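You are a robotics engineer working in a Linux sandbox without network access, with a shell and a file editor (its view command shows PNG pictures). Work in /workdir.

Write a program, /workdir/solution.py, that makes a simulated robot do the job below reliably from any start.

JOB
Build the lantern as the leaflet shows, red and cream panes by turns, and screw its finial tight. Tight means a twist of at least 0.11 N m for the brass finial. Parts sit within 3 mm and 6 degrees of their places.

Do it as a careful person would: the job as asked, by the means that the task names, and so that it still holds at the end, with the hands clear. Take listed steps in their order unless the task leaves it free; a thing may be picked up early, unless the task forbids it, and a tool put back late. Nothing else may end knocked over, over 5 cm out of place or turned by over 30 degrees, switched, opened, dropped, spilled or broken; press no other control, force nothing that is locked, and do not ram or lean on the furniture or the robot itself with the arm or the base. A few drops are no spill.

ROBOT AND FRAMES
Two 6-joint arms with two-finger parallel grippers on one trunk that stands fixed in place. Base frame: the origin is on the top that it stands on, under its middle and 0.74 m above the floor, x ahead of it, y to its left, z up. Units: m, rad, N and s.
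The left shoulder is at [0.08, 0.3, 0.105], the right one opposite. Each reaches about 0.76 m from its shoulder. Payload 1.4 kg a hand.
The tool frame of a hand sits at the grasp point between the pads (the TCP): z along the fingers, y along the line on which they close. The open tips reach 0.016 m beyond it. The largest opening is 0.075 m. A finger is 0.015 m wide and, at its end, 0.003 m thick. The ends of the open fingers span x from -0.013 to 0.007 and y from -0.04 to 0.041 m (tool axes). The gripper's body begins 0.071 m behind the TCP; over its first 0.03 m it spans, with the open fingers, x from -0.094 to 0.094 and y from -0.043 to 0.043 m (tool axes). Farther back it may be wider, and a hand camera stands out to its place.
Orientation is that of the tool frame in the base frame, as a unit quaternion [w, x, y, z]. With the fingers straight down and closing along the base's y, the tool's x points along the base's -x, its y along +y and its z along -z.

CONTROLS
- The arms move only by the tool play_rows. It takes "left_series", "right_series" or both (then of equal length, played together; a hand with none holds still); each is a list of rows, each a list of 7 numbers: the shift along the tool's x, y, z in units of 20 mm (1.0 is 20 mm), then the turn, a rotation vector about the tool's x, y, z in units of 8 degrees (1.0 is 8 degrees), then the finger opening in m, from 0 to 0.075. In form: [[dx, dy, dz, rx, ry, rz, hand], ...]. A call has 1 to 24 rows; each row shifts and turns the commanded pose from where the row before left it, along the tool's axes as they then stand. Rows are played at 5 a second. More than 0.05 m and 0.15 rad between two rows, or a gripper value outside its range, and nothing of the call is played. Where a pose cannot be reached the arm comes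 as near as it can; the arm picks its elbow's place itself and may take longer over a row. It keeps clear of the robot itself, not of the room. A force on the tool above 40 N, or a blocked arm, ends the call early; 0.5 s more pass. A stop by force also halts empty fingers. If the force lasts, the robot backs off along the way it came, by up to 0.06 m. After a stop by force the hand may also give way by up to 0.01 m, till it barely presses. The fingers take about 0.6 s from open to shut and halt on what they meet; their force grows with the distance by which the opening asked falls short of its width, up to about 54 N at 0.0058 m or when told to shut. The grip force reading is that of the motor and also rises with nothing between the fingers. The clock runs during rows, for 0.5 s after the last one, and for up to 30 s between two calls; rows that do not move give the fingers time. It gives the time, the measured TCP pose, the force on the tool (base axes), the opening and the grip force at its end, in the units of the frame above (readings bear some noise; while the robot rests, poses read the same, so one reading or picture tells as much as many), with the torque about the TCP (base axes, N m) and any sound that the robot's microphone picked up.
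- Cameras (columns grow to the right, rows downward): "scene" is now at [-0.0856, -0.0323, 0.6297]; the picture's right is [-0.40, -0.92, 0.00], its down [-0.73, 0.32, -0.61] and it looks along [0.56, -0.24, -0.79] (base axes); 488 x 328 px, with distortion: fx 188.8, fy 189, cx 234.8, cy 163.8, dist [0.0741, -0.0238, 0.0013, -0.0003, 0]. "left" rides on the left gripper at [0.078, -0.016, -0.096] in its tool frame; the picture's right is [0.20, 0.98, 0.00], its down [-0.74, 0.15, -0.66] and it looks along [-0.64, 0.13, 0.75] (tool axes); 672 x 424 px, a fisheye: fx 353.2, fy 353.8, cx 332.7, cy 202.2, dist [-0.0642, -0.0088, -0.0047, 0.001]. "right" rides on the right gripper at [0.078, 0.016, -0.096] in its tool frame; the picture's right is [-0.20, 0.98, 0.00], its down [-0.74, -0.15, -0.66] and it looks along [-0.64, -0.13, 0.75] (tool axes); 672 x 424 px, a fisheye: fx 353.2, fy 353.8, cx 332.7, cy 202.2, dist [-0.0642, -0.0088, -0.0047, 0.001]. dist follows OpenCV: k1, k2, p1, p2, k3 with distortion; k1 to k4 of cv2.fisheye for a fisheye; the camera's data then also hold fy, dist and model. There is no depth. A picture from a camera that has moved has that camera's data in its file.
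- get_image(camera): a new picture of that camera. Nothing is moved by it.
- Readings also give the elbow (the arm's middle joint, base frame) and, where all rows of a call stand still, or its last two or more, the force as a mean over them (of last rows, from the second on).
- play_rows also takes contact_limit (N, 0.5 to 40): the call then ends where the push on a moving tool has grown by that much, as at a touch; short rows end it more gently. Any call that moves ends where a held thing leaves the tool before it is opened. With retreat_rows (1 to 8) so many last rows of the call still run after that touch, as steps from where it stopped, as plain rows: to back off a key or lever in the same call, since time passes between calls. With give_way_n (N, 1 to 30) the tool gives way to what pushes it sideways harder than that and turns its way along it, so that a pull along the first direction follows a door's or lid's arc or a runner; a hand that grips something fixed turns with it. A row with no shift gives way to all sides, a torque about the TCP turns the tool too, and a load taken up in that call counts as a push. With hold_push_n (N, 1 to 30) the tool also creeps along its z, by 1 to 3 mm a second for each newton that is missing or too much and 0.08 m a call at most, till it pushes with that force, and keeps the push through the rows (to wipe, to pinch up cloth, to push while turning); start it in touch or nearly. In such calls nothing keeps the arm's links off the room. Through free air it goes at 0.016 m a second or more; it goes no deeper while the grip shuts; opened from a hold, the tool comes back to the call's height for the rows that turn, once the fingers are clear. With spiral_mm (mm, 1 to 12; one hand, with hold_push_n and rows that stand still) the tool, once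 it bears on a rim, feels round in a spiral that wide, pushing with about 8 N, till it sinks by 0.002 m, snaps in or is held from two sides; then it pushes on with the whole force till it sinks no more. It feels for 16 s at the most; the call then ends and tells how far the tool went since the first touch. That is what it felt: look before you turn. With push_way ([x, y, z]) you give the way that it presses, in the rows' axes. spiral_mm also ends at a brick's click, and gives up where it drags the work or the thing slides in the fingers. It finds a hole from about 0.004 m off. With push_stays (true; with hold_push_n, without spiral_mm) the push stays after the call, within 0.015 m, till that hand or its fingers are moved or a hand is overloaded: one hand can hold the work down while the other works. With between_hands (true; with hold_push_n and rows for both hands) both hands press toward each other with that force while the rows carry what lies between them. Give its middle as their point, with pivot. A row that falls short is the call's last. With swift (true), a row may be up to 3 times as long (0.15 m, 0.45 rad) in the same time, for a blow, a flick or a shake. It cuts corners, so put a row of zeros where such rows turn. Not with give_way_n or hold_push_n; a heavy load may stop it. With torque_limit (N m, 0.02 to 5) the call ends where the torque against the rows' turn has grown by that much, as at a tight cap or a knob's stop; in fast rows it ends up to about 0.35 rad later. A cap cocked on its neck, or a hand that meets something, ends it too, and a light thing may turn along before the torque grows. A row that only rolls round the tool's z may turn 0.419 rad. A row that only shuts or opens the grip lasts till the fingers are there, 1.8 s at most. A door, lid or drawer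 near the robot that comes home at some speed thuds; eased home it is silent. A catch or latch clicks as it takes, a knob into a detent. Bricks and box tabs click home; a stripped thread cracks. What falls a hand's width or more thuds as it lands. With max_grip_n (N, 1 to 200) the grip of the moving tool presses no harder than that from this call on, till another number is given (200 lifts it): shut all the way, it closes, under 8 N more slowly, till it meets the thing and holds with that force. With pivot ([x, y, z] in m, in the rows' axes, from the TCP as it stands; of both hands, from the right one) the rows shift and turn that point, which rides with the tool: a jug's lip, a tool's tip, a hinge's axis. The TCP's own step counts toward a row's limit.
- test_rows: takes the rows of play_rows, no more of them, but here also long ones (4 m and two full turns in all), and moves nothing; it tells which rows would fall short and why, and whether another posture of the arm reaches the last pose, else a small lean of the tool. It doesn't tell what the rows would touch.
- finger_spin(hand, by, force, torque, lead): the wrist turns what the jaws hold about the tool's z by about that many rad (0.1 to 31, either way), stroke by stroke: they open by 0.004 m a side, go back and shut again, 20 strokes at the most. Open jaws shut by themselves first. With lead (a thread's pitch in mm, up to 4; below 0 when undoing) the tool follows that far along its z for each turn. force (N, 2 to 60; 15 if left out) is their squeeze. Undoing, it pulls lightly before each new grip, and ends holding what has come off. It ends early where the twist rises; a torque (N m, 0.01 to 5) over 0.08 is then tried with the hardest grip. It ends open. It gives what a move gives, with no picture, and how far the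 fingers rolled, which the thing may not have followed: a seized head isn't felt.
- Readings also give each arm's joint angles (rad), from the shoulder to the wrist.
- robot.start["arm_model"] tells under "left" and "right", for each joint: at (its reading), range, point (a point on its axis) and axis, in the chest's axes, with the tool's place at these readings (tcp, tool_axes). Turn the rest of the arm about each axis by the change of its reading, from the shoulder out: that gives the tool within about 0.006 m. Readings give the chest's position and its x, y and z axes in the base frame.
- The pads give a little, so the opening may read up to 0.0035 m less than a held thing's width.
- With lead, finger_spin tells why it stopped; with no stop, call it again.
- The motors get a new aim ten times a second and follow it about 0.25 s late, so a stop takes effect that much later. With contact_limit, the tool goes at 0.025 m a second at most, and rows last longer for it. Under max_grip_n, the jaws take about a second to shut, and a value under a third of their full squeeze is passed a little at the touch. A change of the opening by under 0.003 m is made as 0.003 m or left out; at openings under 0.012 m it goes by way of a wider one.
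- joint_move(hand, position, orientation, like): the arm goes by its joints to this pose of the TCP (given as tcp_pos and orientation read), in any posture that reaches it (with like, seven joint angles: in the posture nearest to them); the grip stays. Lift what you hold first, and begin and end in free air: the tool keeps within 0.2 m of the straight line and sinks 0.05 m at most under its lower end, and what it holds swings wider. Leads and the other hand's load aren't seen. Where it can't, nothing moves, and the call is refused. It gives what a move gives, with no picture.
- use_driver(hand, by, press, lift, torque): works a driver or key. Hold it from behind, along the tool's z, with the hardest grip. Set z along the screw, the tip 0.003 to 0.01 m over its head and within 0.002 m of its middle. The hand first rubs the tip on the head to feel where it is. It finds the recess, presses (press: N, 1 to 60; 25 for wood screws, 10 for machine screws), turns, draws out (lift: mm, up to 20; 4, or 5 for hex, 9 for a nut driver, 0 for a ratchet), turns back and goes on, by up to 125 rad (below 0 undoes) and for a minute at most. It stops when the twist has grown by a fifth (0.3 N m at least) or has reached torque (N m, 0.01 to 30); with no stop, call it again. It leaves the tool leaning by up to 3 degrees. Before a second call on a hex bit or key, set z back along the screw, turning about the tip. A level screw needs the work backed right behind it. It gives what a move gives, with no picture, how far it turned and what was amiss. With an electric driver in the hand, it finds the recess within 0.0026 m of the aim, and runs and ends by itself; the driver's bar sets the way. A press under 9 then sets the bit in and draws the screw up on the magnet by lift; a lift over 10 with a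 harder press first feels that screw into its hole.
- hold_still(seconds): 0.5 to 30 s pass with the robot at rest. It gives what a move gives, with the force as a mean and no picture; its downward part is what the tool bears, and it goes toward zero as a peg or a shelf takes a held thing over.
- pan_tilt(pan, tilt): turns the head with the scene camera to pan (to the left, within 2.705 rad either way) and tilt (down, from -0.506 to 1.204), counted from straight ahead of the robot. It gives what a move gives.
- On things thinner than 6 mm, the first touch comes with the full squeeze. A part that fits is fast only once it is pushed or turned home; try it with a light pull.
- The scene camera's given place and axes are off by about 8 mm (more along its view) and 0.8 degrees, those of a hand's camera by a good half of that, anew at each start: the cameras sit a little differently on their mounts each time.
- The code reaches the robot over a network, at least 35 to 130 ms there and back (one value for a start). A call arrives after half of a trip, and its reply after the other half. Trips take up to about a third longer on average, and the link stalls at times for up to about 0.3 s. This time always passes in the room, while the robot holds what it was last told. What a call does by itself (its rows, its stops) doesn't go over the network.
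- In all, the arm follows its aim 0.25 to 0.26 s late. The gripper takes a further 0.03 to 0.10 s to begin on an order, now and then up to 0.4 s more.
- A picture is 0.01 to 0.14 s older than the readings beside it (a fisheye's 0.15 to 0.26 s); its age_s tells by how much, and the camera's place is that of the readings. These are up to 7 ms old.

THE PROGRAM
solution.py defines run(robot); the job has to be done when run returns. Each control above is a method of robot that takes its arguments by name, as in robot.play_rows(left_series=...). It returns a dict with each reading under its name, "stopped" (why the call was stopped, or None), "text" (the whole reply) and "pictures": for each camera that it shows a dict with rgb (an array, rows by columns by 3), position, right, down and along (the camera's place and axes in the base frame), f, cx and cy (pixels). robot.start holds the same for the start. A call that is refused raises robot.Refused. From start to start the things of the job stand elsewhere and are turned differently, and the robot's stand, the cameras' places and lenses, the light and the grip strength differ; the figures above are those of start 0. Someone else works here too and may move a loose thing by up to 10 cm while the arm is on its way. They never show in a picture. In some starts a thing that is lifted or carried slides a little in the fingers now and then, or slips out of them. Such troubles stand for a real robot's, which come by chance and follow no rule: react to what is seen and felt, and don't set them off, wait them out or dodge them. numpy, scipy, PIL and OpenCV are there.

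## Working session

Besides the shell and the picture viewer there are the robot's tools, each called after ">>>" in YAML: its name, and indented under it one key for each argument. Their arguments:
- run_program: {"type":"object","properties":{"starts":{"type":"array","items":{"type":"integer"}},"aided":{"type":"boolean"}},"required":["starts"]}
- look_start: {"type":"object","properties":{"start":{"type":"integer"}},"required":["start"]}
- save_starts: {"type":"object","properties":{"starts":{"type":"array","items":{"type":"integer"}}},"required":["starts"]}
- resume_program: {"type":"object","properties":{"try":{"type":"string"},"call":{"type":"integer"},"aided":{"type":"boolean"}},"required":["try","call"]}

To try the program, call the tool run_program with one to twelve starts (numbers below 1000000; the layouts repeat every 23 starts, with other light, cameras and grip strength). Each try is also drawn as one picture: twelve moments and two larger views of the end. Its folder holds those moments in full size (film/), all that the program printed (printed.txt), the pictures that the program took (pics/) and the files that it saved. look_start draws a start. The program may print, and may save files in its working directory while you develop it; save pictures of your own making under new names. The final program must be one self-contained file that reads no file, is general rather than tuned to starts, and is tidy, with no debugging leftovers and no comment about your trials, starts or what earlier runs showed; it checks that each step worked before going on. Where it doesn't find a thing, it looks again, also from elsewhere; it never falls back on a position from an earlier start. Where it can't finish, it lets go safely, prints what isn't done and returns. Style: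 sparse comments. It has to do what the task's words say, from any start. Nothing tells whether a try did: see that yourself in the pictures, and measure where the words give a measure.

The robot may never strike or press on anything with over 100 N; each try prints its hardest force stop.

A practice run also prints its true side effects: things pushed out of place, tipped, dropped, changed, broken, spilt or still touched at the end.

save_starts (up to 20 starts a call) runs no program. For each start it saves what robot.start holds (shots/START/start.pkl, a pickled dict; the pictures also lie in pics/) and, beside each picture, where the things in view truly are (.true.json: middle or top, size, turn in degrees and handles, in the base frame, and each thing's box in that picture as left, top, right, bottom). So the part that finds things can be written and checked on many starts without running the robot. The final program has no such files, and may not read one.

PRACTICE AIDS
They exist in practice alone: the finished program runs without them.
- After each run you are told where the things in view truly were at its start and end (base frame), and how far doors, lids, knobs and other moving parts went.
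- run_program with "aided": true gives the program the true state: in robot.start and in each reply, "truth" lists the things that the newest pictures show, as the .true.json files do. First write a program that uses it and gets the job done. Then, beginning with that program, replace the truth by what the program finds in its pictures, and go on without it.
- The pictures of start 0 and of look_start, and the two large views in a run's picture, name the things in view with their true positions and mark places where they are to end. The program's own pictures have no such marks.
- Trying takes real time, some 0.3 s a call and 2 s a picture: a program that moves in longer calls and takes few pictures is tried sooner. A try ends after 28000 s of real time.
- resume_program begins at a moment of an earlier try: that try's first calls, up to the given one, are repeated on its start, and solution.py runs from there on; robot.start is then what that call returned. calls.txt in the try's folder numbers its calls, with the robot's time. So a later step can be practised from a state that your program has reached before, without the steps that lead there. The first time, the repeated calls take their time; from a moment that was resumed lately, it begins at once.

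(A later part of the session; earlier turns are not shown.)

```bash
cd /workdir; ls; wc -l src/*; cat tools/build.sh; cat src/a_geom.py src/b_vision.py
```

```text
__pycache__
dev
pics
runs
shots
solution.py
src
src_040
src_041
start0
tools
view
   173 src/a_geom.py
   382 src/b_vision.py
   205 src/c_models.py
   263 src/d_arm.py
   244 src/e_find.py
   127 src/f_plan.py
   251 src/g_work.py
   119 src/h_hand.py
   392 src/i_build.py
   151 src/j_finial.py
    70 src/k_job.py
     8 src/z_run.py
  2385 total
#!/bin/bash
cd /workdir
if [ -z "$1" ]; then cat src/[a-z]_*.py > solution.py; else cat src/[a-y]_*.py dev/hooks.py "${@/#/dev/}" > solution.py; fi
python3 -m py_compile solution.py
"""Builds the table lantern: candle, six posts, red panes, cream panes, roof, finial.

The right hand does the work. Every part is placed by fitting a model of it to
pictures, since the arm's own readings are off by several millimetres and degrees.
"""
import collections
import contextlib
import copy
import functools
import itertools

import cv2
import numpy as np
from scipy.optimize import least_squares
from scipy.spatial.transform import Rotation

MM = 1e-3
DEG = np.pi / 180
X, Y, Z = np.eye(3)


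# ---------------------------------------------------------------- rigid motions

def unit(v):
    v = np.asarray(v, float)
    return v / (np.linalg.norm(v, axis=-1, keepdims=True) + 1e-15)


def length(v):
    return float(np.linalg.norm(v))


def skew(v):
    return np.array([[0, -v[2], v[1]], [v[2], 0, -v[0]], [-v[1], v[0], 0.0]])


def rot(v):
    a = length(v)
    if a < 1e-12:
        return np.eye(3)
    k = skew(np.asarray(v) / a)
    return np.eye(3) + np.sin(a) * k + (1 - np.cos(a)) * k @ k


def rotvec(r):
    return Rotation.from_matrix(r[:3, :3]).as_rotvec()


def pose(p=(0, 0, 0), r=None):
    t = np.eye(4)
    t[:3, 3] = p
    if r is not None:
        t[:3, :3] = r
    return t


def flat(x, y, yaw=0.0, z=0.0):
    return pose((x, y, z), rot(Z * yaw))


def inv(t):
    return pose(-t[:3, :3].T @ t[:3, 3], t[:3, :3].T)


def apply(t, points):
    return np.asarray(points) @ t[:3, :3].T + t[:3, 3]


def shifted(t, d):
    return pose(d) @ t


def nudged(t, d):
    """The pose shifted by d[:3] and turned by d[3:], in its own axes."""
    return t @ pose(d[:3], rot(d[3:]))


def gap(a, b):
    """The nudge that takes pose a to pose b."""
    d = inv(a) @ b
    return np.r_[d[:3, 3], rotvec(d)]


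def turned(t, v, about):
    return pose(about) @ pose(r=rot(v)) @ pose(-np.asarray(about)) @ t


def swing(a, b):
    """The smallest turn that takes direction a to direction b."""
    axis = np.cross(a, b)
    return unit(axis) * np.arctan2(length(axis), np.dot(a, b))


def wrap(a, period=2 * np.pi):
    return (a + period / 2) % period - period / 2


def heading(v):
    return float(np.arctan2(v[1], v[0]))


def bearing(a):
    return np.array([np.cos(a), np.sin(a), 0.0])


def lean(t):
    return float(np.arccos(np.clip(t[2, 2], -1, 1)))


def hand_axes(yaw, tilt=0.0):
    """Fingers down, then tilted towards the heading yaw; the camera is behind."""
    return rot(Z * yaw) @ rot(-Y * tilt) @ np.diag([-1.0, 1.0, -1.0])


# ---------------------------------------------------------------- arm kinematics

JOINT_RANGE = np.array([[-2.583, 3.019], [-1.536, 2.059], [0.035, 3.054],
                        [-1.536, 1.536], [0.035, 3.107], [-2.059, 2.059]])
SIGN = {"right": 1.0, "left": -1.0}
UPPER_ARM, FOREARM, WRIST = 0.264, np.array([-0.06, 0.0, 0.245]), 0.074
HAND = np.array([0.044, 0.0, 0.1663])


def shoulder(side):
    return np.array([0.06, -0.3 * SIGN[side], 0.105])


def chain(side, q):
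    """The tool's pose, a point on each joint's axis, and the axes."""
    s = SIGN[side]
    r1 = rot(Z * s * q[0])
    p1 = shoulder(side)
    p2 = p1 + r1[:, 0] * 0.02
    p3 = p2 + r1 @ rot(Y * q[1])[:, 2] * UPPER_ARM
    p4 = p3 + r1 @ rot(Y * (q[1] + q[2])) @ FOREARM
    r4 = r1 @ rot(Y * (q[1] + q[2] + q[3]))
    p5 = p4 + r4[:, 2] * WRIST
    r6 = r4 @ rot(X * s * (q[4] - np.pi / 2)) @ rot(Z * s * q[5])
    axes = np.array([s * Z, r1[:, 1], r1[:, 1], r1[:, 1], s * r4[:, 0], s * r6[:, 2]])
    return pose(p5 + r6 @ HAND, r6), np.array([p1, p2, p3, p4, p5, p5]), axes


def forward(side, q):
    return chain(side, q)[0]


def inverse(side, t):
    """Joint angles for a tool pose, and how far they stay within their ranges."""
    s = SIGN[side]
    w = t[:3, 3] - t[:3, :3] @ HAND - shoulder(side)
    a = heading(w)
    m = rot(-Z * a) @ t[:3, :3]
    sway = np.arcsin(np.clip(m[1, 2], -1, 1))
    pitch = np.arctan2(m[0, 2], m[2, 2]) % (2 * np.pi)
    roll = heading(((rot(Y * pitch) @ rot(-X * sway)).T @ m)[:, 0])
    u = np.hypot(w[0], w[1]) - 0.02 - WRIST * np.sin(pitch)
    v = w[2] - WRIST * np.cos(pitch)
    fore = length(FOREARM)
    c = (u * u + v * v - UPPER_ARM ** 2 - fore ** 2) / (2 * UPPER_ARM * fore)
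    bend = np.arccos(np.clip(c, -1, 1))
    q2 = np.arctan2(u, v) - np.arctan2(fore * np.sin(bend), UPPER_ARM + fore * np.cos(bend))
    q3 = bend + np.arctan2(-FOREARM[0], FOREARM[2])
    q = np.array([s * a, q2, q3, pitch - q2 - q3, np.pi / 2 - s * sway, s * roll])
    room = min((q - JOINT_RANGE[:, 0]).min(), (JOINT_RANGE[:, 1] - q).min(), 2 * (0.96 - c))
    return q, room


def bearing_from(side, p):
    return heading(np.asarray(p)[:2] - shoulder(side)[:2])


def radius_from(side, p):
    return length(np.asarray(p)[:2] - shoulder(side)[:2])


# ---------------------------------------------------------------- pictures

def ramp(x, low, high):
    return np.clip((x - low) / (high - low), 0, 1)


# By the log of red over green, the log of green over blue, and the brightness.
TINTS = {
    "wood": lambda u, v, b: ramp(u, 0.33, 0.47),
    "brass": lambda u, v, b: ramp(v - u, 0.25, 0.5) * ramp(b, 20, 35),
    "white": lambda u, v, b: ramp(u + v, 0.34, 0.24) * ramp(b, 45, 70),
    "red": lambda u, v, b: ramp(u - v, 0.55, 0.8),
}


class Picture:
    def __init__(self, data):
        self.rgb = np.asarray(data["rgb"], np.float32)
        self.soft = cv2.GaussianBlur(self.rgb, (0, 0), 0.6)
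        u, _, v = np.linalg.svd(np.array([data["right"], data["down"], data["along"]], float).T)
        self.read = pose(data["position"], u @ v)
        self.pose = self.read
        self.f = np.array([data["f"], data.get("fy", data["f"])], float)
        self.c = np.array([data["cx"], data["cy"]], float)
        self.k = np.r_[np.asarray(data.get("dist", []), float), np.zeros(5)][:5]
        self.fisheye = data.get("model") == "fisheye"
        self.size = np.array(self.rgb.shape[1::-1])
        self.blind = np.zeros(self.rgb.shape[:2], np.uint8)
        self.tints = {}

    def tint(self, name):
        """How much each pixel looks like a material, from 0 to 1."""
        if name not in self.tints:
            r, g, b = np.moveaxis(np.log(self.soft + 4), -1, 0)
            self.tints[name] = TINTS[name](r - g, g - b, self.soft.max(2)).astype(np.float32)
        return self.tints[name]

    def pixels(self, c):
        """Pixels of points given in the camera's axes."""
        k = self.k
        if self.fisheye:
            r = np.hypot(c[..., 0], c[..., 1]) + 1e-12
            t = np.minimum(np.arctan2(r, c[..., 2]), 1.35)
            s = t * t
            m = c[..., :2] * (t * (1 + s * (k[0] + s * (k[1] + s * (k[2] + s * k[3])))) / r)[..., None]
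        else:
            x, y = (c[..., i] / np.maximum(c[..., 2], 1e-3) for i in (0, 1))
            s = np.minimum(x * x + y * y, 3.0)
            g = 1 + s * (k[0] + s * (k[1] + s * k[4]))
            m = np.stack([x * g + 2 * k[2] * x * y + k[3] * (s + 2 * x * x),
                          y * g + 2 * k[3] * x * y + k[2] * (s + 2 * y * y)], -1)
        return m * self.f + self.c

    def project(self, points):
        return self.pixels(apply(inv(self.pose), points))

    def rays(self, uv):
        """Unit rays through pixels, in the camera's axes."""
        uv = np.asarray(uv, float)
        m = (uv - self.c) / self.f
        for _ in range(25):
            if self.fisheye:
                t = np.linalg.norm(m, axis=-1, keepdims=True)
                c = np.concatenate([unit(m) * np.sin(t), np.cos(t)], -1)
            else:
                c = unit(np.concatenate([m, np.ones_like(m[..., :1])], -1))
            m = m + 0.8 * (uv - self.pixels(c)) / self.f
        return c

    def project_at(self, poses, points):
        t = inv(self.pose) @ np.asarray(poses)
        return self.pixels(points @ t[:, :3, :3].transpose(0, 2, 1) + t[:, None, :3, 3])

    def on_level(self, uv, z):
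        d = self.rays(uv) @ self.pose[:3, :3].T
        return self.pose[:3, 3] + d * ((z - self.pose[2, 3]) / np.minimum(d[..., 2], -1e-3))[..., None]

    def usable(self, uv, border=4):
        inside = ((uv > border) & (uv < self.size - 1 - border)).all(-1)
        if self.fisheye:
            inside &= np.linalg.norm(uv - self.c, axis=-1) < 0.49 * self.size[0]
        i = np.clip(np.rint(uv), 0, self.size - 1).astype(int)
        return inside & (self.blind[i[..., 1], i[..., 0]] == 0)

    def sample(self, uv, image=None):
        image = self.soft if image is None else image
        m = np.ascontiguousarray(uv, np.float32).reshape(-1, 2)
        count = len(m)
        m = np.vstack([m, np.zeros((-count % 512 + 512, 2), np.float32)]).reshape(-1, 512, 2)
        out = cv2.remap(image, m, None, cv2.INTER_LINEAR, borderMode=cv2.BORDER_REPLICATE)
        return out.reshape((-1,) + image.shape[2:])[:count].reshape(uv.shape[:-1] + image.shape[2:])


# ---------------------------------------------------------------- models and their fit

# Colour steps across an edge, seen from its inner side to its outer side.
BRIGHTER = np.array([0.33, 0.33, 0.33])
GREENER = np.array([0.0, 1.0, 0.0])
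BLUER = np.array([-0.5, 0.0, 1.3])
REDDER = np.array([1.5, -1.0, -0.5])
TO_BRASS = np.array([-0.1, 1.2, -0.6])
ANY = np.zeros(3)
OUTER, RING, HOLE, FOOT, HEAD, PIN, SILK, RIB = range(1, 9)


def marks_of(points, along, outward, step, tag):
    """Rows of point, direction, outer side, colour step and tag."""
    n = len(points)
    return np.hstack([np.broadcast_to(a, (n, 3)) for a in (points, along, outward, step)] + [np.full((n, 1), tag)])


def spaced(a, b, count):
    a, b = np.asarray(a, float), np.asarray(b, float)
    return a + (b - a) * (np.arange(count)[:, None] + 0.5) / count


class Model:
    """Edges to look for, convex solids that hide them, and balls (x, y, z, radius) for its bulk."""

    def __init__(self):
        self.marks = np.zeros((0, 13))
        self.contours = []
        self.solids = []
        self.balls = np.zeros((0, 4))

    def line(self, a, b, outward, step, count, tag=0):
        self.marks = np.vstack([self.marks, marks_of(spaced(a, b, count), unit(np.subtract(b, a)), outward, step, tag)])

    def circle(self, centre, r, step, count, tag=0, outward=None):
        a = np.arange(count) * 2 * np.pi / count
        out = np.c_[np.cos(a), np.sin(a), 0 * a]
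        rows = marks_of(np.asarray(centre) + r * out, np.cross(Z, out), out if outward is None else outward, step, tag)
        self.marks = np.vstack([self.marks, rows])

    def round(self, r0, z0, r1, z1, step, count, tag=0):
        """The outline of a cone or cylinder about the z axis."""
        r, z = spaced((r0, z0), (r1, z1), count).T
        slope = (r1 - r0) / (z1 - z0)

        def contour(eye):
            c = (r + slope * (eye[2] - z)) / max(length(eye[:2]), 1e-6)
            ok = np.tile(np.abs(c) < 0.95, 2)
            a = heading(eye) + np.outer([-1, 1], np.arccos(c.clip(-1, 1))).ravel()
            out = np.c_[np.cos(a), np.sin(a), 0 * a]
            points = out * np.tile(r, 2)[:, None] + np.outer(np.tile(z, 2), Z)
            return marks_of(points, unit(Z + slope * out), out, step, tag)[ok]

        self.contours.append(contour)

    def rim(self, r, z, below, above, step, count, tag=0):
        """A round edge between faces with (r, z) normals, which counts where just one of them is seen."""
        a = np.arange(count) * 2 * np.pi / count
        out = np.c_[np.cos(a), np.sin(a), 0 * a]
        points, faces = out * r + z * Z, [out * n[0] + Z * n[1] for n in (below, above)]
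        rows = marks_of(points, np.cross(Z, out), sum(faces), step, tag)
        self.contours.append(lambda eye: rows[np.prod([((eye - points) * n).sum(1) for n in faces], 0) < 0])

    def lathe(self, profile, step, spacing):
        """A solid turned about the z axis, from (r, z) points in mm that go up its side."""
        p = np.array([(0, profile[0][1])] + profile + [(0, profile[-1][1])]) * MM
        normals = unit(np.diff(p, axis=0)[:, ::-1] * [1, -1])
        for (r0, z0), (r1, z1), below, above in zip(p[1:], p[2:], normals, normals[1:]):
            if below[0] * above[1] - below[1] * above[0] > 0:
                self.rim(r0, z0, below, above, step, 4 + int(r0 / 0.0004), OUTER)
            if z1 > z0:
                self.round(r0, z0, r1, z1, step, 1 + int((z1 - z0) / spacing), OUTER)
                self.prism((0, 0), r0, z0, r1, z1, 16 if max(r0, r1) > 0.005 else 8)

    def rod(self, a, b, r, step, count, tag=0):
        points, along = np.tile(spaced(a, b, count), (2, 1)), unit(np.subtract(b, a))
        sides = np.repeat([-1.0, 1.0], count)[:, None]

        def contour(eye):
            out = unit(np.cross(along, eye - points)) * sides
            return marks_of(points + r * out, along, out, step, tag)

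        self.contours.append(contour)

    def crease(self, a, b, face, other, step, count, tag=0):
        """An edge between two faces, which counts where just one of them is seen."""
        rows = marks_of(spaced(a, b, count), unit(np.subtract(b, a)), np.add(face, other), step, tag)
        self.contours.append(lambda eye: rows[:count * int(np.dot(face, eye - a) * np.dot(other, eye - a) < 0)])

    def prism(self, centre, r0, z0, r1, z1, sides=12):
        a = (np.arange(sides) + 0.5) * 2 * np.pi / sides
        c = np.cos(np.pi / sides)

        def walls(r, slope):
            n = np.c_[np.cos(a), np.sin(a), np.full(sides, -slope)]
            return np.c_[n, n[:, :2] @ np.asarray(centre)[:2] + r * c - slope * z0] / np.hypot(1, slope)

        slope = (r1 - r0) / (z1 - z0) * c
        bounds = [walls(max(r0, r1), 0.0)] * int(abs(slope) > 1)
        self.solids.append(np.vstack([walls(r0, slope), *bounds, [0, 0, 1, z1], [0, 0, -1, -z0]]))

    def box(self, low, high, t=np.eye(4)):
        self.solids.append(box_solid(low, high, t))

    def include(self, other, t):
        def contour(eye):
            m = other.seen_from(apply(inv(t), eye))
            return np.hstack([apply(t, m[:, :3]), m[:, 3:6] @ t[:3, :3].T, m[:, 6:9] @ t[:3, :3].T, m[:, 9:]])

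        self.contours.append(contour)
        self.solids += [moved_solid(s, t) for s in other.solids]
        return self

    def seen_from(self, eye):
        return np.vstack([self.marks] + [contour(eye) for contour in self.contours])


def strung(a, b, count, radius=0.0):
    t = np.linspace(0, 1, count)[:, None]
    return np.c_[np.asarray(a) * (1 - t) + np.asarray(b) * t, np.full(count, radius)]


def moved_balls(balls, t):
    return np.c_[apply(t, balls[:, :3]), balls[:, 3]]


def box_solid(low, high, t=np.eye(4)):
    return moved_solid(np.c_[np.vstack([np.eye(3), -np.eye(3)]), np.r_[high, -np.asarray(low)]], t)


def moved_solid(planes, t):
    n = planes[:, :3] @ t[:3, :3].T
    return np.c_[n, planes[:, 3] + n @ t[:3, 3]]


def hidden(points, eye, solids, grow=-0.0003):
    out = np.zeros(len(points), bool)
    d = eye - points
    for s in solids:
        k = d @ s[:, :3].T
        k[np.abs(k) < 1e-12] = 1e-12
        t = (s[:, 3] + grow - points @ s[:, :3].T) / k
        out |= np.where(k < 0, t, 0).max(1).clip(0) < np.where(k > 0, t, 1).min(1).clip(None, 1)
    return out


def find_edges(pic, uv, normal, step, reach):
    """For each mark the offset along its normal of the best colour step, and its strength."""
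    s = np.arange(-reach - 1.5, reach + 1.51, 0.5)
    along = normal[:, ::-1] * [1, -1]
    grid = (uv[:, None, None] + normal[:, None, None] * s[None, :, None, None]
            + along[:, None, None] * np.array([-1.2, 0, 1.2])[None, None, :, None])
    v = pic.sample(grid).mean(2)
    rise = v[:, 4:] - v[:, :-4]
    signed = np.abs(step).sum(1) > 0
    g = np.where(signed[:, None], (rise * step[:, None]).sum(2), np.linalg.norm(rise, axis=2) * 0.6)
    s = s[2:-2]
    peak = np.zeros_like(g, bool)
    peak[:, 1:-1] = (g[:, 1:-1] >= g[:, :-2]) & (g[:, 1:-1] > g[:, 2:])
    strength = g / (6 + 0.1 * v[:, 2:-2].mean(2))
    merit = np.where(peak, np.tanh(np.maximum(strength, 0) / 2.5) * np.exp(-0.5 * (s / (0.9 * reach)) ** 2), 0)
    k = merit.argmax(1).clip(1, len(s) - 2)
    i = np.arange(len(uv))
    a, b, c = g[i, k - 1], g[i, k], g[i, k + 1]
    fine = np.clip(0.5 * (a - c) / np.minimum(a - 2 * b + c, -1e-6), -0.5, 0.5)
    return s[k] + 0.5 * fine, np.where(merit[i, k] > 0, strength[i, k], 0)


class Fit:
    """A model's pose in the base frame, with what the edges tell about it (own axes)."""

    def __init__(self, t, info, pull, match, seen, marks, hits):
        self.pose, self.info, self.pull = t, info, pull
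        self.match, self.seen = match, seen
        self.marks, self.hits = marks, hits

    def share(self, tag):
        mine = self.marks[:, 12] == tag
        return float(self.hits[mine].mean()) if mine.sum() >= 3 else 0.0


def outline(pic, model, t, others=()):
    """The marks of a model that a picture should show."""
    to_cam = inv(pic.pose) @ t
    eye = inv(to_cam)[:3, 3]
    marks = model.seen_from(eye)
    marks = marks[pic.usable(pic.pixels(apply(to_cam, marks[:, :3])))]
    marks = marks[~hidden(marks[:, :3], eye, model.solids)]
    beside = marks[:, :3] + 0.0004 * unit(marks[:, 6:9])
    behind = beside + 0.004 * unit(beside - eye)
    if OUTER in marks[:, 12]:
        marks = marks[(marks[:, 12] != OUTER) | ~hidden(behind, 2 * beside - eye, model.solids, 0.0)]
    if len(others) and len(marks):
        marks = marks[~hidden(apply(t, marks[:, :3]), pic.pose[:3, 3], others, 0.0015)]
    return marks


def edge_rows(pic, marks, t, reach):
    to_cam = inv(pic.pose) @ t
    r = to_cam[:3, :3]
    c = apply(to_cam, marks[:, :3])
    uv = pic.pixels(c)
    slope = np.stack([(pic.pixels(c + 1e-5 * r[:, i]) - uv) / 1e-5 for i in range(3)], -1)
    normal = unit(np.einsum("nij,nj->ni", slope, marks[:, 3:6]))[:, ::-1] * [1, -1]
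    side = np.einsum("ni,nij,nj->n", normal, slope, marks[:, 6:9])
    normal = normal * np.where(side < 0, -1, 1)[:, None]
    offset, strength = find_edges(pic, uv, normal, marks[:, 9:12], reach)
    g = np.einsum("ni,nij->nj", normal, slope)
    return np.hstack([g, np.cross(marks[:, :3], g)]), offset, strength


def fit(pics, model, guess, spread, reaches=(4, 3, 2, 2, 1.5), others=(), start=None):
    """Fits a model to the edges in pictures; spread is the guess's 6 x 6 covariance or deviations."""
    pics = pics if isinstance(pics, (list, tuple)) else [pics]
    spread = np.asarray(spread, float)
    prior = np.linalg.inv(spread if spread.ndim == 2 else np.diag(spread ** 2 + 1e-14))
    t = guess if start is None else start
    for n, reach in enumerate(reaches):
        if n % 2 == 0:
            marks = [outline(p, model, t, others) for p in pics]
        rows = [edge_rows(p, m, t, reach) for p, m in zip(pics, marks) if len(m)]
        if not rows:
            return Fit(t, np.zeros((6, 6)), np.zeros(6), 0.0, 0, np.zeros((0, 13)), np.zeros(0, bool))
        jac, offset, strength = (np.concatenate(a) for a in zip(*rows))
        trust = np.clip((strength - 0.35) / 1.2, 0, 1) / 0.6 ** 2
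        d = np.zeros(6)
        for scale in np.geomspace(reach, max(0.5, 0.25 * reach), 5):
            w = trust / (1 + ((offset - jac @ d) / scale) ** 2) ** 2
            info = jac.T @ (jac * w[:, None])
            d = np.linalg.solve(info + prior, jac.T @ (w * offset) + prior @ gap(t, guess))
        t = nudged(t, d)
    miss = offset - jac @ d
    hits = (np.abs(miss) < 0.8) & (strength > 0.6)
    return Fit(t, info, jac.T @ (w * miss), float(hits.mean()), len(hits), np.vstack(marks), hits)


def sweep(pic, model, poses, blur=2.0, others=(), around=None, tag=None):
    """How well the model's edges, or those with a tag, meet the picture's at each of many nearby poses."""
    around = poses[len(poses) // 2] if around is None else around
    marks = outline(pic, model, around, others)
    marks = marks if tag is None else marks[marks[:, 12] == tag]
    if len(marks) < 8:
        return np.zeros(len(poses))
    marks = marks[::max(1, len(marks) // 160)]
    image = cv2.GaussianBlur(pic.rgb, (0, 0), blur * 0.6)
    to_cam = inv(pic.pose)
    base = apply(to_cam @ around, marks[:, :3])
    r = (to_cam @ around)[:3, :3]
    uv = pic.pixels(base)
    normal = unit(pic.pixels(base + 1e-5 * marks[:, 3:6] @ r.T) - uv)[:, ::-1] * [1, -1]
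    side = ((pic.pixels(base + 1e-5 * marks[:, 6:9] @ r.T) - uv) * normal).sum(1)
    normal = normal * np.where(side < 0, -blur, blur)[:, None] * 0.75
    uv = pic.project_at(poses, marks[:, :3])
    a, b = pic.sample(uv - normal, image), pic.sample(uv + normal, image)
    signed = np.abs(marks[:, 9:12]).sum(1) > 0
    g = np.where(signed, ((b - a) * marks[:, 9:12]).sum(2), 0.4 * np.linalg.norm(b - a, axis=2))
    return (np.tanh(g / (12 + 0.1 * (a + b).mean(2))) * pic.usable(uv)).mean(1)


def spread_at(frame, deviations, t):
    """The root of the covariance of pose t, where it is uncertain along and about another frame's axes."""
    r, p = (inv(t) @ frame)[:3, :3], (inv(t) @ frame)[:3, 3]
    return np.block([[r, skew(p) @ r], [0 * r, r]]) * deviations


def narrow_down(score, guess, frame, deviations, count):
    """The best poses round a guess, by deviations along and about a frame's axes, searched coarsely at first."""
    rng, in_frame, best, kept = np.random.default_rng(0), inv(frame) @ guess, guess, np.zeros((1, 6))
    for blur, noise in ((9, 1.2), (7, 0.5), (5, 0.25), (3.5, 0.12), (2.5, 0.06)):
        tries = np.vstack([kept, kept[np.arange(count) % len(kept)] + noise * rng.normal(size=(count, 6))])
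        moves = np.tile(np.eye(4), (len(tries), 1, 1))
        moves[:, :3, 3] = (tries * deviations)[:, :3]
        moves[:, :3, :3] = Rotation.from_rotvec((tries * deviations)[:, 3:]).as_matrix()
        poses = frame @ moves @ in_frame
        order = np.argsort(0.002 * (tries ** 2).sum(1) - score(poses, blur, best))[:40]
        kept, best = tries[order], poses[order[0]]
    return poses[order]


def hunt(pic, model, guess, frame, deviations, others=(), count=2500):
    """Fits a model that may be far from its guess."""
    poses = narrow_down(lambda poses, blur, best: sweep(pic, model, poses, blur, others, best),
                        guess, frame, deviations, count)
    root = spread_at(frame, deviations, poses[0])
    fits = [fit(pic, model, t, root @ root.T / 9, (6, 5, 4, 3, 2, 2, 1.5), others) for t in poses[:30:10]]
    return max(fits, key=lambda f: f.match)
```

```bash
cd /workdir; cat src/c_models.py src/d_arm.py
```

```text
# ---------------------------------------------------------------- the parts

BASE_R, SOCKET_R, SOCKET_TOP, FLOOR, RING_TOP = 0.0919, 0.072, 0.031, 0.019, 0.028
SLOT_R, SLOT_FLOOR = SOCKET_R * np.cos(30 * DEG), 0.018
POST_LENGTH, CANDLE_TOP, FINIAL_R = 0.146, 0.0455, 0.0125
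ROOF_Z, HUB_R, HUB_TOP, STUD_TOP = 0.153, 0.0148, 0.058, 0.068
PANE = np.array([0.005, 0.052, 0.132])


def socket_place(k):
    return flat(0, 0, k * 60 * DEG) @ pose((SOCKET_R, 0, FLOOR))


def slot_place(k):
    """x points outwards, through the pane."""
    return flat(0, 0, (k * 60 + 30) * DEG) @ pose((SLOT_R, 0, SLOT_FLOOR))


def corners(r, count):
    return np.array([r * bearing(2 * np.pi * k / count)[:2] for k in range(count)])


def hexagon_balls(r, z, radius):
    c = np.c_[corners(r, 6), np.full(6, z)]
    return np.vstack([strung(c[k - 1], c[k], 2 + int(r / 0.012), radius)[1:] for k in range(6)])


def make_base():
    m = Model()
    m.balls = np.vstack([hexagon_balls(BASE_R - 0.003, 0.004, 0.004), hexagon_balls(0.079, 0.022, 0.007)])
    m.circle((0, 0, RING_TOP), 0.0192, TO_BRASS, 36, RING)
    m.circle((0, 0, RING_TOP), 0.0231, -TO_BRASS, 36, RING)
    m.prism((0, 0), BASE_R, 0, BASE_R, 0.007, 6)
    m.prism((0, 0), 0.086, 0, 0.086, FLOOR, 6)
    for k in range(6):
        c = socket_place(k)[:3, 3] * [1, 1, 0]
        m.circle(c + SOCKET_TOP * Z, 0.0040, BRIGHTER, 12, HOLE)
        m.circle(c + SOCKET_TOP * Z, 0.009, ANY, 14)
        m.prism(c, 0.009, 0, 0.009, SOCKET_TOP)
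        t = slot_place(k)
        top = SOCKET_TOP - SLOT_FLOOR - 0.0002
        for s in (-1, 1):
            ends = np.array([[0, -0.025, top], [0, 0.025, top]])
            m.line(*apply(t, ends + X * s * 0.003), t[:3, 0] * s, BRIGHTER, 7)
            m.line(*apply(t, ends + X * s * 0.00625), t[:3, 0] * s, ANY, 6)
            m.box((s * 0.0046 - 0.0016, -0.027, 0), (s * 0.0046 + 0.0016, 0.027, top), t)
        a, b = bearing(k * 60 * DEG), bearing((k + 1) * 60 * DEG)
        for r, z, step in ((BASE_R, 0.0008, GREENER), (BASE_R, 0.007, ANY), (0.0865, FLOOR, ANY)):
            m.line(a * r + z * Z, b * r + z * Z, t[:3, 0] - (z < 0.001) * Z, step, 8)
    return m


# A finger in the tool's axes: z, then the x of its slanted edge and its thickness.
FINGER = np.array([[0.016, -0.005, 0.0027], [0.007, -0.0115, 0.0047], [-0.0105, -0.028, 0.008],
                   [-0.023, -0.040, 0.013], [-0.036, -0.062, 0.019], [-0.056, -0.094, 0.027],
                   [-0.066, -0.094, 0.027]])
FINGER_BACK = 0.007


def finger_corners(opening, s):
    return np.array([[[x, s * (opening / 2 + y), z] for x in (FINGER_BACK, edge) for y in (0, thick)]
                     for z, edge, thick in FINGER])


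def blind_out_hand(pic, tool, opening, margin, fingers=(-1, 1)):
    """Marks the pixels that the hand itself covers."""
    parts = [np.array([[x, y, -0.06] for x in np.linspace(-0.094, 0.012, 6) for y in np.linspace(-0.07, 0.07, 9)]
                      + [[0.012, y, -0.1] for y in np.linspace(-0.07, 0.07, 9)])]
    for s in fingers:
        c = finger_corners(opening, s)
        parts += [np.vstack(pair) for pair in zip(c, c[1:])]
    pic.blind = np.zeros_like(pic.blind)
    for points in parts:
        cv2.fillConvexPoly(pic.blind, cv2.convexHull(np.rint(pic.project(apply(tool, points))).astype(np.int32)), 1)
    pic.blind = cv2.dilate(pic.blind, cv2.getStructuringElement(cv2.MORPH_ELLIPSE, (2 * margin + 1,) * 2))


def between_fingers(pic):
    """The picture as it shows a held part, which stands in front of the far finger."""
    view = copy.copy(pic)
    blind_out_hand(view, pic.tool, pic.width, 3, (1,))
    return view


def blind_out(pic, balls, margin=3):
    uv = pic.project(balls[:, :3])
    reach = pic.f[0] * balls[:, 3] / np.linalg.norm(balls[:, :3] - pic.pose[:3, 3], axis=1) + margin
    points = (uv[:, None] + reach[:, None, None] * corners(1.0, 8)).reshape(-1, 2)
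    cv2.fillConvexPoly(pic.blind, cv2.convexHull(np.rint(points).astype(np.int32)), 1)


def make_fingers(opening):
    m = Model()
    for s in (-1, 1):
        c = finger_corners(opening, s)
        for i, count in ((0, 5), (1, 8), (2, 5), (3, 5)):
            m.line(c[i, 1], c[i + 1, 1], s * Y, ANY, count)
        m.line(c[0, 0], c[0, 1], Z, ANY, 3)
        for i, count in ((0, 4), (1, 8)):
            m.line(c[i, 2], c[i + 1, 2], -s * Y, ANY, count)
    return m


def make_post():
    m = Model()
    half = [(1.75, 0), (3.85, 4), (3.85, 12), (6.3, 12)]
    m.lathe(half + [(r, 146 - z) for r, z in half[::-1]], BLUER + 0.3 * GREENER, 0.005)
    for end, s, tag in ((0.0, 1, FOOT), (POST_LENGTH, -1, HEAD)):
        m.circle((0, 0, end + s * 0.0174), 0.00645, -TO_BRASS, 20, tag, -s * Z)
        m.circle((0, 0, end + s * 0.02075), 0.00645, -TO_BRASS, 20, tag, s * Z)
    m.balls = np.vstack([strung(0.018 * Z, 0.128 * Z, 14, 0.0065), strung(0.004 * Z, 0.142 * Z, 24, 0.004)])
    return m


def make_pane(to_silk=None, proud=0.0):
    m = Model()
    x, y, z, frame = PANE[0] / 2, PANE[1] / 2, PANE[2], 0.004
    m.box((-x, -y, 0), (x, y, z))
    for s, w in itertools.product((-1, 1), repeat=2):
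        end = z * (w > 0)
        m.crease((s * x, w * y, 0), (s * x, w * y, z), s * X, w * Y, GREENER, 16)
        m.crease((s * x, -y, end), (s * x, y, end), s * X, w * Z, GREENER, 10)
        m.crease((-x, s * y, end), (x, s * y, end), s * Y, w * Z, GREENER, 4)
        if to_silk is not None:
            face, inner, end = s * (x + proud), y - frame, end - w * frame
            m.line((face, w * inner, frame), (face, w * inner, z - frame), -w * Y, to_silk, 16, SILK)
            m.line((face, -inner, end), (face, inner, end), -w * Z, to_silk, 10, SILK)
    m.balls = np.vstack([strung((0, w, x), (0, w, z - x), 13, x) for w in np.linspace(x - y, y - x, 6)])
    return m


def make_candle():
    m = Model()
    m.lathe([(19, 0), (19, CANDLE_TOP / MM)], ANY, 0.005)
    m.circle((0, 0, CANDLE_TOP), 0.019, -Z, 36, RING)
    m.round(0.0043, 0.0523, 0.001, 0.066, BLUER, 4, PIN)
    m.rim(0.0043, 0.0523, (1, -0.4), (1, 0.25), BLUER, 12, PIN)
    m.prism((0, 0), 0.0035, CANDLE_TOP, 0.002, 0.066, 6)
    m.balls = np.vstack([strung((*p, 0.002), (*p, CANDLE_TOP - 0.002), 4, 0.002) for p in corners(0.017, 12)]
                        + [[0, 0, 0.06, 0.006]])
    return m


def make_roof():
    m = Model()
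    under, eave = 0.013, 0.017
    ribs = [(0.024, 0.037), (0.0483, 0.0259), (0.085, 0.0187)]
    m.prism((0, 0), BASE_R, under, BASE_R, eave, 6)
    m.prism((0, 0), BASE_R - 0.001, eave, 0.0483, 0.025, 6)
    m.prism((0, 0), 0.0483, 0.025, 0.024, 0.036, 6)
    m.prism((0, 0), HUB_R, under, HUB_R, HUB_TOP, 16)
    m.prism((0, 0), 0.0017, HUB_TOP, 0.0017, STUD_TOP, 6)
    m.circle((0, 0, HUB_TOP), HUB_R, ANY, 28, RING)
    m.circle((0, 0, 0.0361), HUB_R, BRIGHTER, 20)
    m.round(HUB_R, 0.0361, HUB_R, HUB_TOP, BRIGHTER, 5)
    m.round(0.0021, HUB_TOP, 0.0021, STUD_TOP, -TO_BRASS, 4, PIN)
    for k in range(6):
        a, b, out = bearing(k * 60 * DEG), bearing((k + 1) * 60 * DEG), bearing((k * 60 + 30) * DEG)
        for (r0, z0), (r1, z1) in zip(ribs, ribs[1:]):
            m.rod(a * r0 + z0 * Z, a * r1 + z1 * Z, 0.00086, -TO_BRASS, 6, RIB)
        m.crease(a * BASE_R + eave * Z, b * BASE_R + eave * Z, out, Z + 0.2 * out, GREENER, 12)
        m.crease(a * BASE_R + under * Z, b * BASE_R + under * Z, out, -Z, GREENER, 12)
        m.prism(a * SOCKET_R, 0.009, 0, 0.009, under, 6)
        m.box((-0.005, -0.03, 0), (0.005, 0.03, under), shifted(slot_place(k), -Z * SLOT_FLOOR))
    m.balls = np.vstack([hexagon_balls(BASE_R - 0.002, 0.015, 0.003), hexagon_balls(SOCKET_R + 0.002, 0.007, 0.007),
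                         hexagon_balls(0.05, 0.02, 0.007), hexagon_balls(0.025, 0.025, 0.012)])
    return m


def make_finial():
    m = Model()
    m.lathe([(12.7, 0), (12.7, 12), (9, 12), (11.6, 17.5), (11.9, 20.5), (6, 27.5), (7.2, 31.2), (0.5, 41.5)], BLUER, 0.003)
    m.circle((0, 0, 0), 0.0031, BRIGHTER, 10, HOLE)
    m.balls = np.array([(*p, 0.002, 0.002) for p in corners(0.0107, 10)] + [(0, 0, 0.02, 0.012), (0, 0, 0.035, 0.006)])
    return m


def make_rack(half, stock):
    m = Model()
    for model, t in stock:
        m.include(model, t)
    m.box(np.multiply(half, [-1, -1, 0]), half)
    return m


def make_pane_rack(stock):
    m = make_rack((0.128, 0.036, 0.015), stock)
    for t in PANE_PLACES:
        if all(length(gap(t, taken)[:3]) > 0.01 for _, taken in stock):
            mouth = t[:3, 3] + 0.012 * Z
            for s in (-1, 1):
                side, end = mouth + s * 0.0027 * X, mouth + s * 0.0274 * Y
                m.line(side - 0.027 * Y, side + 0.027 * Y, s * X, BRIGHTER, 8)
                m.line(end - 0.0018 * X, end + 0.0018 * X, s * Y, BRIGHTER, 4)
    return m


BASE, POST, CANDLE, ROOF, FINIAL = make_base(), make_post(), make_candle(), make_roof(), make_finial()
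RED, CREAM, ANY_PANE = make_pane(REDDER, 0.0004), make_pane(GREENER), make_pane()
POST_PLACES = [pose((x, y, 0.002)) for x in (-0.023, 0.023) for y in (-0.046, 0, 0.046)]
PANE_PLACES = [pose(((k - 2.5) * 0.045, 0, 0.003)) for k in range(6)]
POST_RACK = make_rack((0.039, 0.065, 0.014), [(POST, t) for t in POST_PLACES])
PANE_RACK = make_pane_rack([(ANY_PANE, t) for t in PANE_PLACES])


# ---------------------------------------------------------------- the arm

class Trouble(Exception):
    """A step did not come off."""


CAMERA = {"right": pose((0.0783, 0.0162, -0.0965), rot([-0.5155, -0.632, 1.6894])),
          "left": pose((0.0783, -0.0162, -0.0965), rot([-0.5994, -0.4882, 1.3036]))}

# What differs from the readings, with its usual value and its spread.
OFFSETS, MOUNT, STAND, BACKLASH, SAG = slice(0, 6), slice(6, 12), slice(12, 15), slice(15, 21), slice(21, 25)
USUAL = np.r_[np.zeros(15), np.array([0.12, 0.05, 0.02, 0.05, 0.07, 0.12, 1.3, -1.4, 4.7, 3.8]) * DEG]
SPREAD = np.r_[0.05 * DEG, [2.5 * DEG] * 5, [5 * MM] * 3, [0.7 * DEG] * 3, 2 * MM, [1.2 * DEG] * 2,
               [0.06 * DEG] * 6, [0.8 * DEG] * 4]
STIFFNESS = np.array([80.0, 80.0, 80.0, 10.0, 10.0, 10.0])
SHAKE = np.r_[[0.6 * MM] * 3, [0.14 * DEG] * 3]
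OPEN = 0.075


def jacobian(side, q, point=None):
    t, points, axes = chain(side, q)
    return np.vstack([np.cross(axes, (t[:3, 3] if point is None else point) - points).T, axes.T])


def leeway(q):
    """How far motor angles stay within their ranges; a stretched elbow leaves the wrist less pitch."""
    bend = max(q[2] - 14 * DEG, 0.1)
    return min((q - JOINT_RANGE[:, 0]).min(), (JOINT_RANGE[:, 1] - q).min(), JOINT_RANGE[3, 1] - 0.028 / bend - q[3])


class Arm:
    """One arm, with the difference between its motors' readings and its true pose."""

    def __init__(self, robot, side):
        self.robot, self.side = robot, side
        self.errors, self.origin, self.doubt = USUAL.copy(), np.eye(4), 0.04
        self.slack = np.zeros(6)
        self.q = None
        self.read(robot.start)
        self.aim = None
        self.opening, self.load = OPEN, 0.0

    def read(self, reply):
        get = lambda name: np.array(reply[f"{self.side}_{name}"], float)
        self.pass_through(get("joint angles")[[0, 1, 3, 4, 5, 6]])
        self.reply = reply
        self.force, self.torque = get("contact_force"), get("torque")
        self.width = float(get("gripper_width"))

    def pass_through(self, q):
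        if self.q is not None:
            self.slack = np.clip(self.slack - (q - self.q) / (0.15 * DEG), -1, 1)
        self.q = q

    def links(self, q, slack=0.0, errors=None, levers=None):
        errors = self.errors if errors is None else errors
        levers = jacobian(self.side, q)[2] if levers is None else levers
        return q + errors[OFFSETS] + errors[BACKLASH] * slack - np.r_[0, errors[SAG], 0] * levers

    def stand(self, errors=None):
        z, roll, pitch = (self.errors if errors is None else errors)[STAND]
        return self.origin @ pose(Z * z, rot([roll, pitch, 0.0]))

    def tool_at(self, q, slack=0.0, errors=None, levers=None):
        return self.stand(errors) @ forward(self.side, self.links(q, slack, errors, levers))

    def mount(self, errors=None):
        return nudged(CAMERA[self.side], (self.errors if errors is None else errors)[MOUNT])

    @property
    def tool(self):
        return self.tool_at(self.q, self.slack)

    def motors(self, tool):
        """Motor angles for a true tool pose, and how far they stay within their ranges."""
        links, room = inverse(self.side, inv(self.stand()) @ tool)
        q = 2 * links - self.links(links)
        return q, min(room + 0.1, leeway(q))

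    def bulk(self):
        """Boxes around the arm's links and its hand."""
        t, p, _ = chain(self.side, self.links(self.q))
        t, p, spread = self.stand() @ t, apply(self.stand(), p), self.width / 2 + 0.027
        boxes = [((-0.094, -0.045, -0.2), (0.102, 0.045, -0.06), t), ((-0.094, -spread, -0.06), (0.007, spread, -0.03), t),
                 ((-0.05, 0.011 - spread, -0.03), (0.007, spread - 0.011, 0.016), t)]
        boxes += [((-0.048, -0.048, -0.04), (0.048, 0.048, length(b - a) + 0.04), pose(a, rot(swing(Z, b - a))))
                  for a, b in zip(p[1:], p[2:5])]
        return [box_solid(np.subtract(low, self.doubt), np.add(high, self.doubt), t) for low, high, t in boxes]

    def picture(self, margin=4):
        pic = Picture(self.robot.get_image(camera=self.side)["pictures"][self.side])
        pic.q, pic.slack, pic.width = self.q, self.slack, self.width
        self.place(pic, margin)
        return pic

    def place(self, pic, margin=4):
        pic.tool = self.tool_at(pic.q, pic.slack)
        pic.pose = pic.tool @ self.mount()
        blind_out_hand(pic, pic.tool, pic.width, margin)

    def friction(self, q):
        """How far each command lies from its joint at ease, and how far beyond that it must go to move it."""
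        levers = jacobian(self.side, q)[2]
        return (levers * (np.array([0, 0.5, 0.9, 0, 3.7, 0]) * DEG + self.load / STIFFNESS),
                np.maximum([0.36, 0.35, 0.95, 0.8, 0.66, 0.8], np.abs(levers) * [0, 3.7, 0, 7.5, 0, 0]) * DEG)

    def sync(self):
        """Makes the commanded pose known again."""
        q = np.clip(self.q + self.friction(self.q)[0], JOINT_RANGE[:, 0] + 0.01, JOINT_RANGE[:, 1] - 0.01)
        t = forward(self.side, q)
        x, y, z, w = Rotation.from_matrix(t[:3, :3]).as_quat()
        self.read(self.robot.joint_move(hand=self.side, position=t[:3, 3].tolist(), orientation=[w, x, y, z],
                                        like=np.insert(q, 2, 0.0).tolist()))
        self.aim = q

    def play(self, aims, pace=1.0, rest=3, **options):
        """Leads the command through motor angles, in rows as long as the pace allows."""
        if self.aim is None:
            self.sync()
        rows, q, last = [], self.aim, forward(self.side, self.aim)
        for aim in aims:
            aim = np.clip(aim, JOINT_RANGE[:, 0] + 0.002, JOINT_RANGE[:, 1] - 0.002)
            marks = [forward(self.side, q + (aim - q) * k / 4) for k in range(5)]
            steps = np.array([gap(a, b) for a, b in zip(marks, marks[1:])]) * 4
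            count = int(np.ceil(max(np.linalg.norm(steps[:, :3], axis=1).max() / 0.04,
                                    np.linalg.norm(steps[:, 3:], axis=1).max() / 0.135, 1e-6) / pace))
            for k in range(count):
                t = forward(self.side, q + (aim - q) * (k + 1) / count)
                d = gap(last, t)
                rows.append([*(d[:3] / 0.02), *(d[3:] / (8 * DEG)), self.opening])
                last = t
            q = aim
        rows += [[0.0] * 6 + [self.opening]] * rest
        self.aim = q
        for k in range(0, len(rows), 24):
            series = {f"{self.side}_series": [[float(v) for v in row] for row in rows[k:k + 24]]}
            self.read(self.robot.play_rows(**series, **options))
            if self.reply["stopped"] or "out of reach" in self.reply["text"]:
                self.aim = None
                return False
        return True

    def lead(self, path):
        """Commands that make the sticky joints follow motor angles."""
        aims, last, side = [], self.q, np.zeros(6)
        for q in path:
            moves = np.abs(q - last) > 0.08 * DEG
            side = np.where(moves, np.sign(q - last), side)
            last = np.where(moves, q, last)
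            ease, band = self.friction(q)
            aims.append(q + ease + side * band)
        return aims

    def follow(self, path, pace=1.0, **options):
        if self.aim is None:
            self.sync()
        aims = self.lead(path)
        for q in path[:-1]:
            self.pass_through(q)
        return self.play(aims, pace, **options)

    def slide(self, tool, step=0.01, **options):
        """Goes to a tool pose in a straight line."""
        return self.follow([self.motors(t)[0] for t in between(self.tool, tool, step)], **options)

    def inch(self, step):
        """Urges some joints on by a little, and leaves the others at ease."""
        if self.aim is None:
            self.sync()
        ease, band = self.friction(self.q)
        way = np.sign(step)
        lag = np.maximum((self.aim - self.q - ease) * way, 0.72 * band)
        return self.play([self.q + ease + way * (lag + 0.05 * DEG) + 0.7 * step], rest=0)

    def settle(self, tool, near=0.25 * DEG, tries=8):
        """Brings each joint near its angle for a tool pose."""
        goal = inverse(self.side, inv(self.stand()) @ tool)[0]
        for _ in range(tries):
            miss = goal - self.links(self.q, self.slack)
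            miss[np.abs(miss) < near * np.array([0.6, 1.4, 1.6, 1, 1, 1])] = 0
            if not miss.any() or not self.inch(miss):
                return

    def arc(self, place):
        """The way that the shoulder alone moves a place, for each metre of height."""
        way = jacobian(self.side, self.q, place)[:3, 1]
        return way / min(way[2], -0.08) * [1, 1, 0] + Z

    def steer(self, tip, goal, near, tries=14):
        """Brings a point of the tool near a goal: across the fingers, along them, and in height."""
        across = unit(self.tool[:3, 1] * [1, 1, 0])
        axes = np.array([across, np.cross(Z, across)])
        axes = np.vstack([axes - np.outer(axes @ self.arc(goal), Z), Z]) / np.asarray(near)[:, None]
        joints, last, before = [0, 1, 3], 0.0, self.tool
        for _ in range(tries):
            if length(gap(before, self.tool)[3:]) > 2.8 * DEG:
                raise Trouble("something is in the hand's way")
            place = apply(self.tool, tip)
            miss = axes @ (goal - place)
            if max(length(miss[:2]), abs(miss[2])) < 1:
                return True
            levers = axes @ jacobian(self.side, self.q, place)[:3]
            if last * np.linalg.solve(levers[:, joints], miss)[2] < 0:
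                joints[2] = 5 - joints[2]
            wanted = np.linalg.solve(levers[:, joints], miss)
            step = np.zeros(6)
            step[joints] = wanted * (np.linalg.norm(levers[:, joints] * wanted, axis=0) > 0.55)
            last = step[joints[2]] or last
            if not self.inch(step):
                break
        return False

    def lower(self, tip, height):
        """Lets a point of the tool down lightly by the shoulder alone; false where something bears it first."""
        stalls = 0
        while apply(self.tool, tip)[2] > height:
            before = apply(self.tool, tip)[2]
            ease, band = self.friction(self.q)
            ease[1] += 1.45 * band[1] + (0.15 + 0.2 * stalls) * DEG
            moved = self.play([self.q + ease], rest=0) and before - apply(self.tool, tip)[2] > 0.0004
            stalls = 0 if moved else stalls + 1
            if stalls == 4 or stalls >= 2 and self.force[2] > 2.2:
                return False
        return True

    def relax(self):
        self.play([self.q + self.friction(self.q)[0]], rest=0)

    def grip(self, opening, **options):
        self.opening = opening
        self.play([], **options)
        return self.width


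def between(a, b, step):
    d = gap(a, b)
    count = int(np.ceil(max(length(d[:3]), 0.15 * length(d[3:]), 1e-6) / step))
    return [nudged(a, d * (k + 1) / count) for k in range(count)]


def calibrate(arm, sightings, fingers):
    """Fits the arm's errors to lists of (picture, fit), one for each thing that lies flat on the table."""
    sights = [(k, p, jacobian(arm.side, p.q)[2], inv(p.pose) @ same_turn(f.pose, seen[0][1].pose),
               np.linalg.inv(np.linalg.cholesky(np.linalg.inv(f.info / 4 + np.eye(6)) + np.diag(SHAKE ** 2))))
              for k, seen in enumerate(sightings) for p, f in seen]
    count = len(USUAL)

    def misses(x):
        errors, places = x[:count], [flat(*v) for v in x[count:].reshape(-1, 3)]
        mount = arm.mount(errors)
        rows = [weight @ gap(inv(arm.tool_at(p.q, p.slack, errors, levers) @ mount) @ places[k], seen)
                for k, p, levers, seen, weight in sights]
        rows = [r / (1 + r @ r / 16) ** 0.25 for r in rows]
        rows += [gap(mount, seen) / np.r_[[1.0 * MM] * 3, [0.6 * DEG] * 3] for seen in fingers]
        return np.concatenate(rows + [(errors - USUAL) / SPREAD])

    places = [np.r_[seen[0][1].pose[:2, 3], heading(seen[0][1].pose[:3, 0])] for seen in sightings]
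    x = least_squares(misses, np.concatenate([arm.errors] + places), ftol=1e-3,
                      x_scale=np.r_[SPREAD, np.full(3 * len(places), 0.02)]).x
    arm.errors, arm.doubt = x[:count], 0.0
    return [flat(*v) for v in x[count:].reshape(-1, 3)]
```

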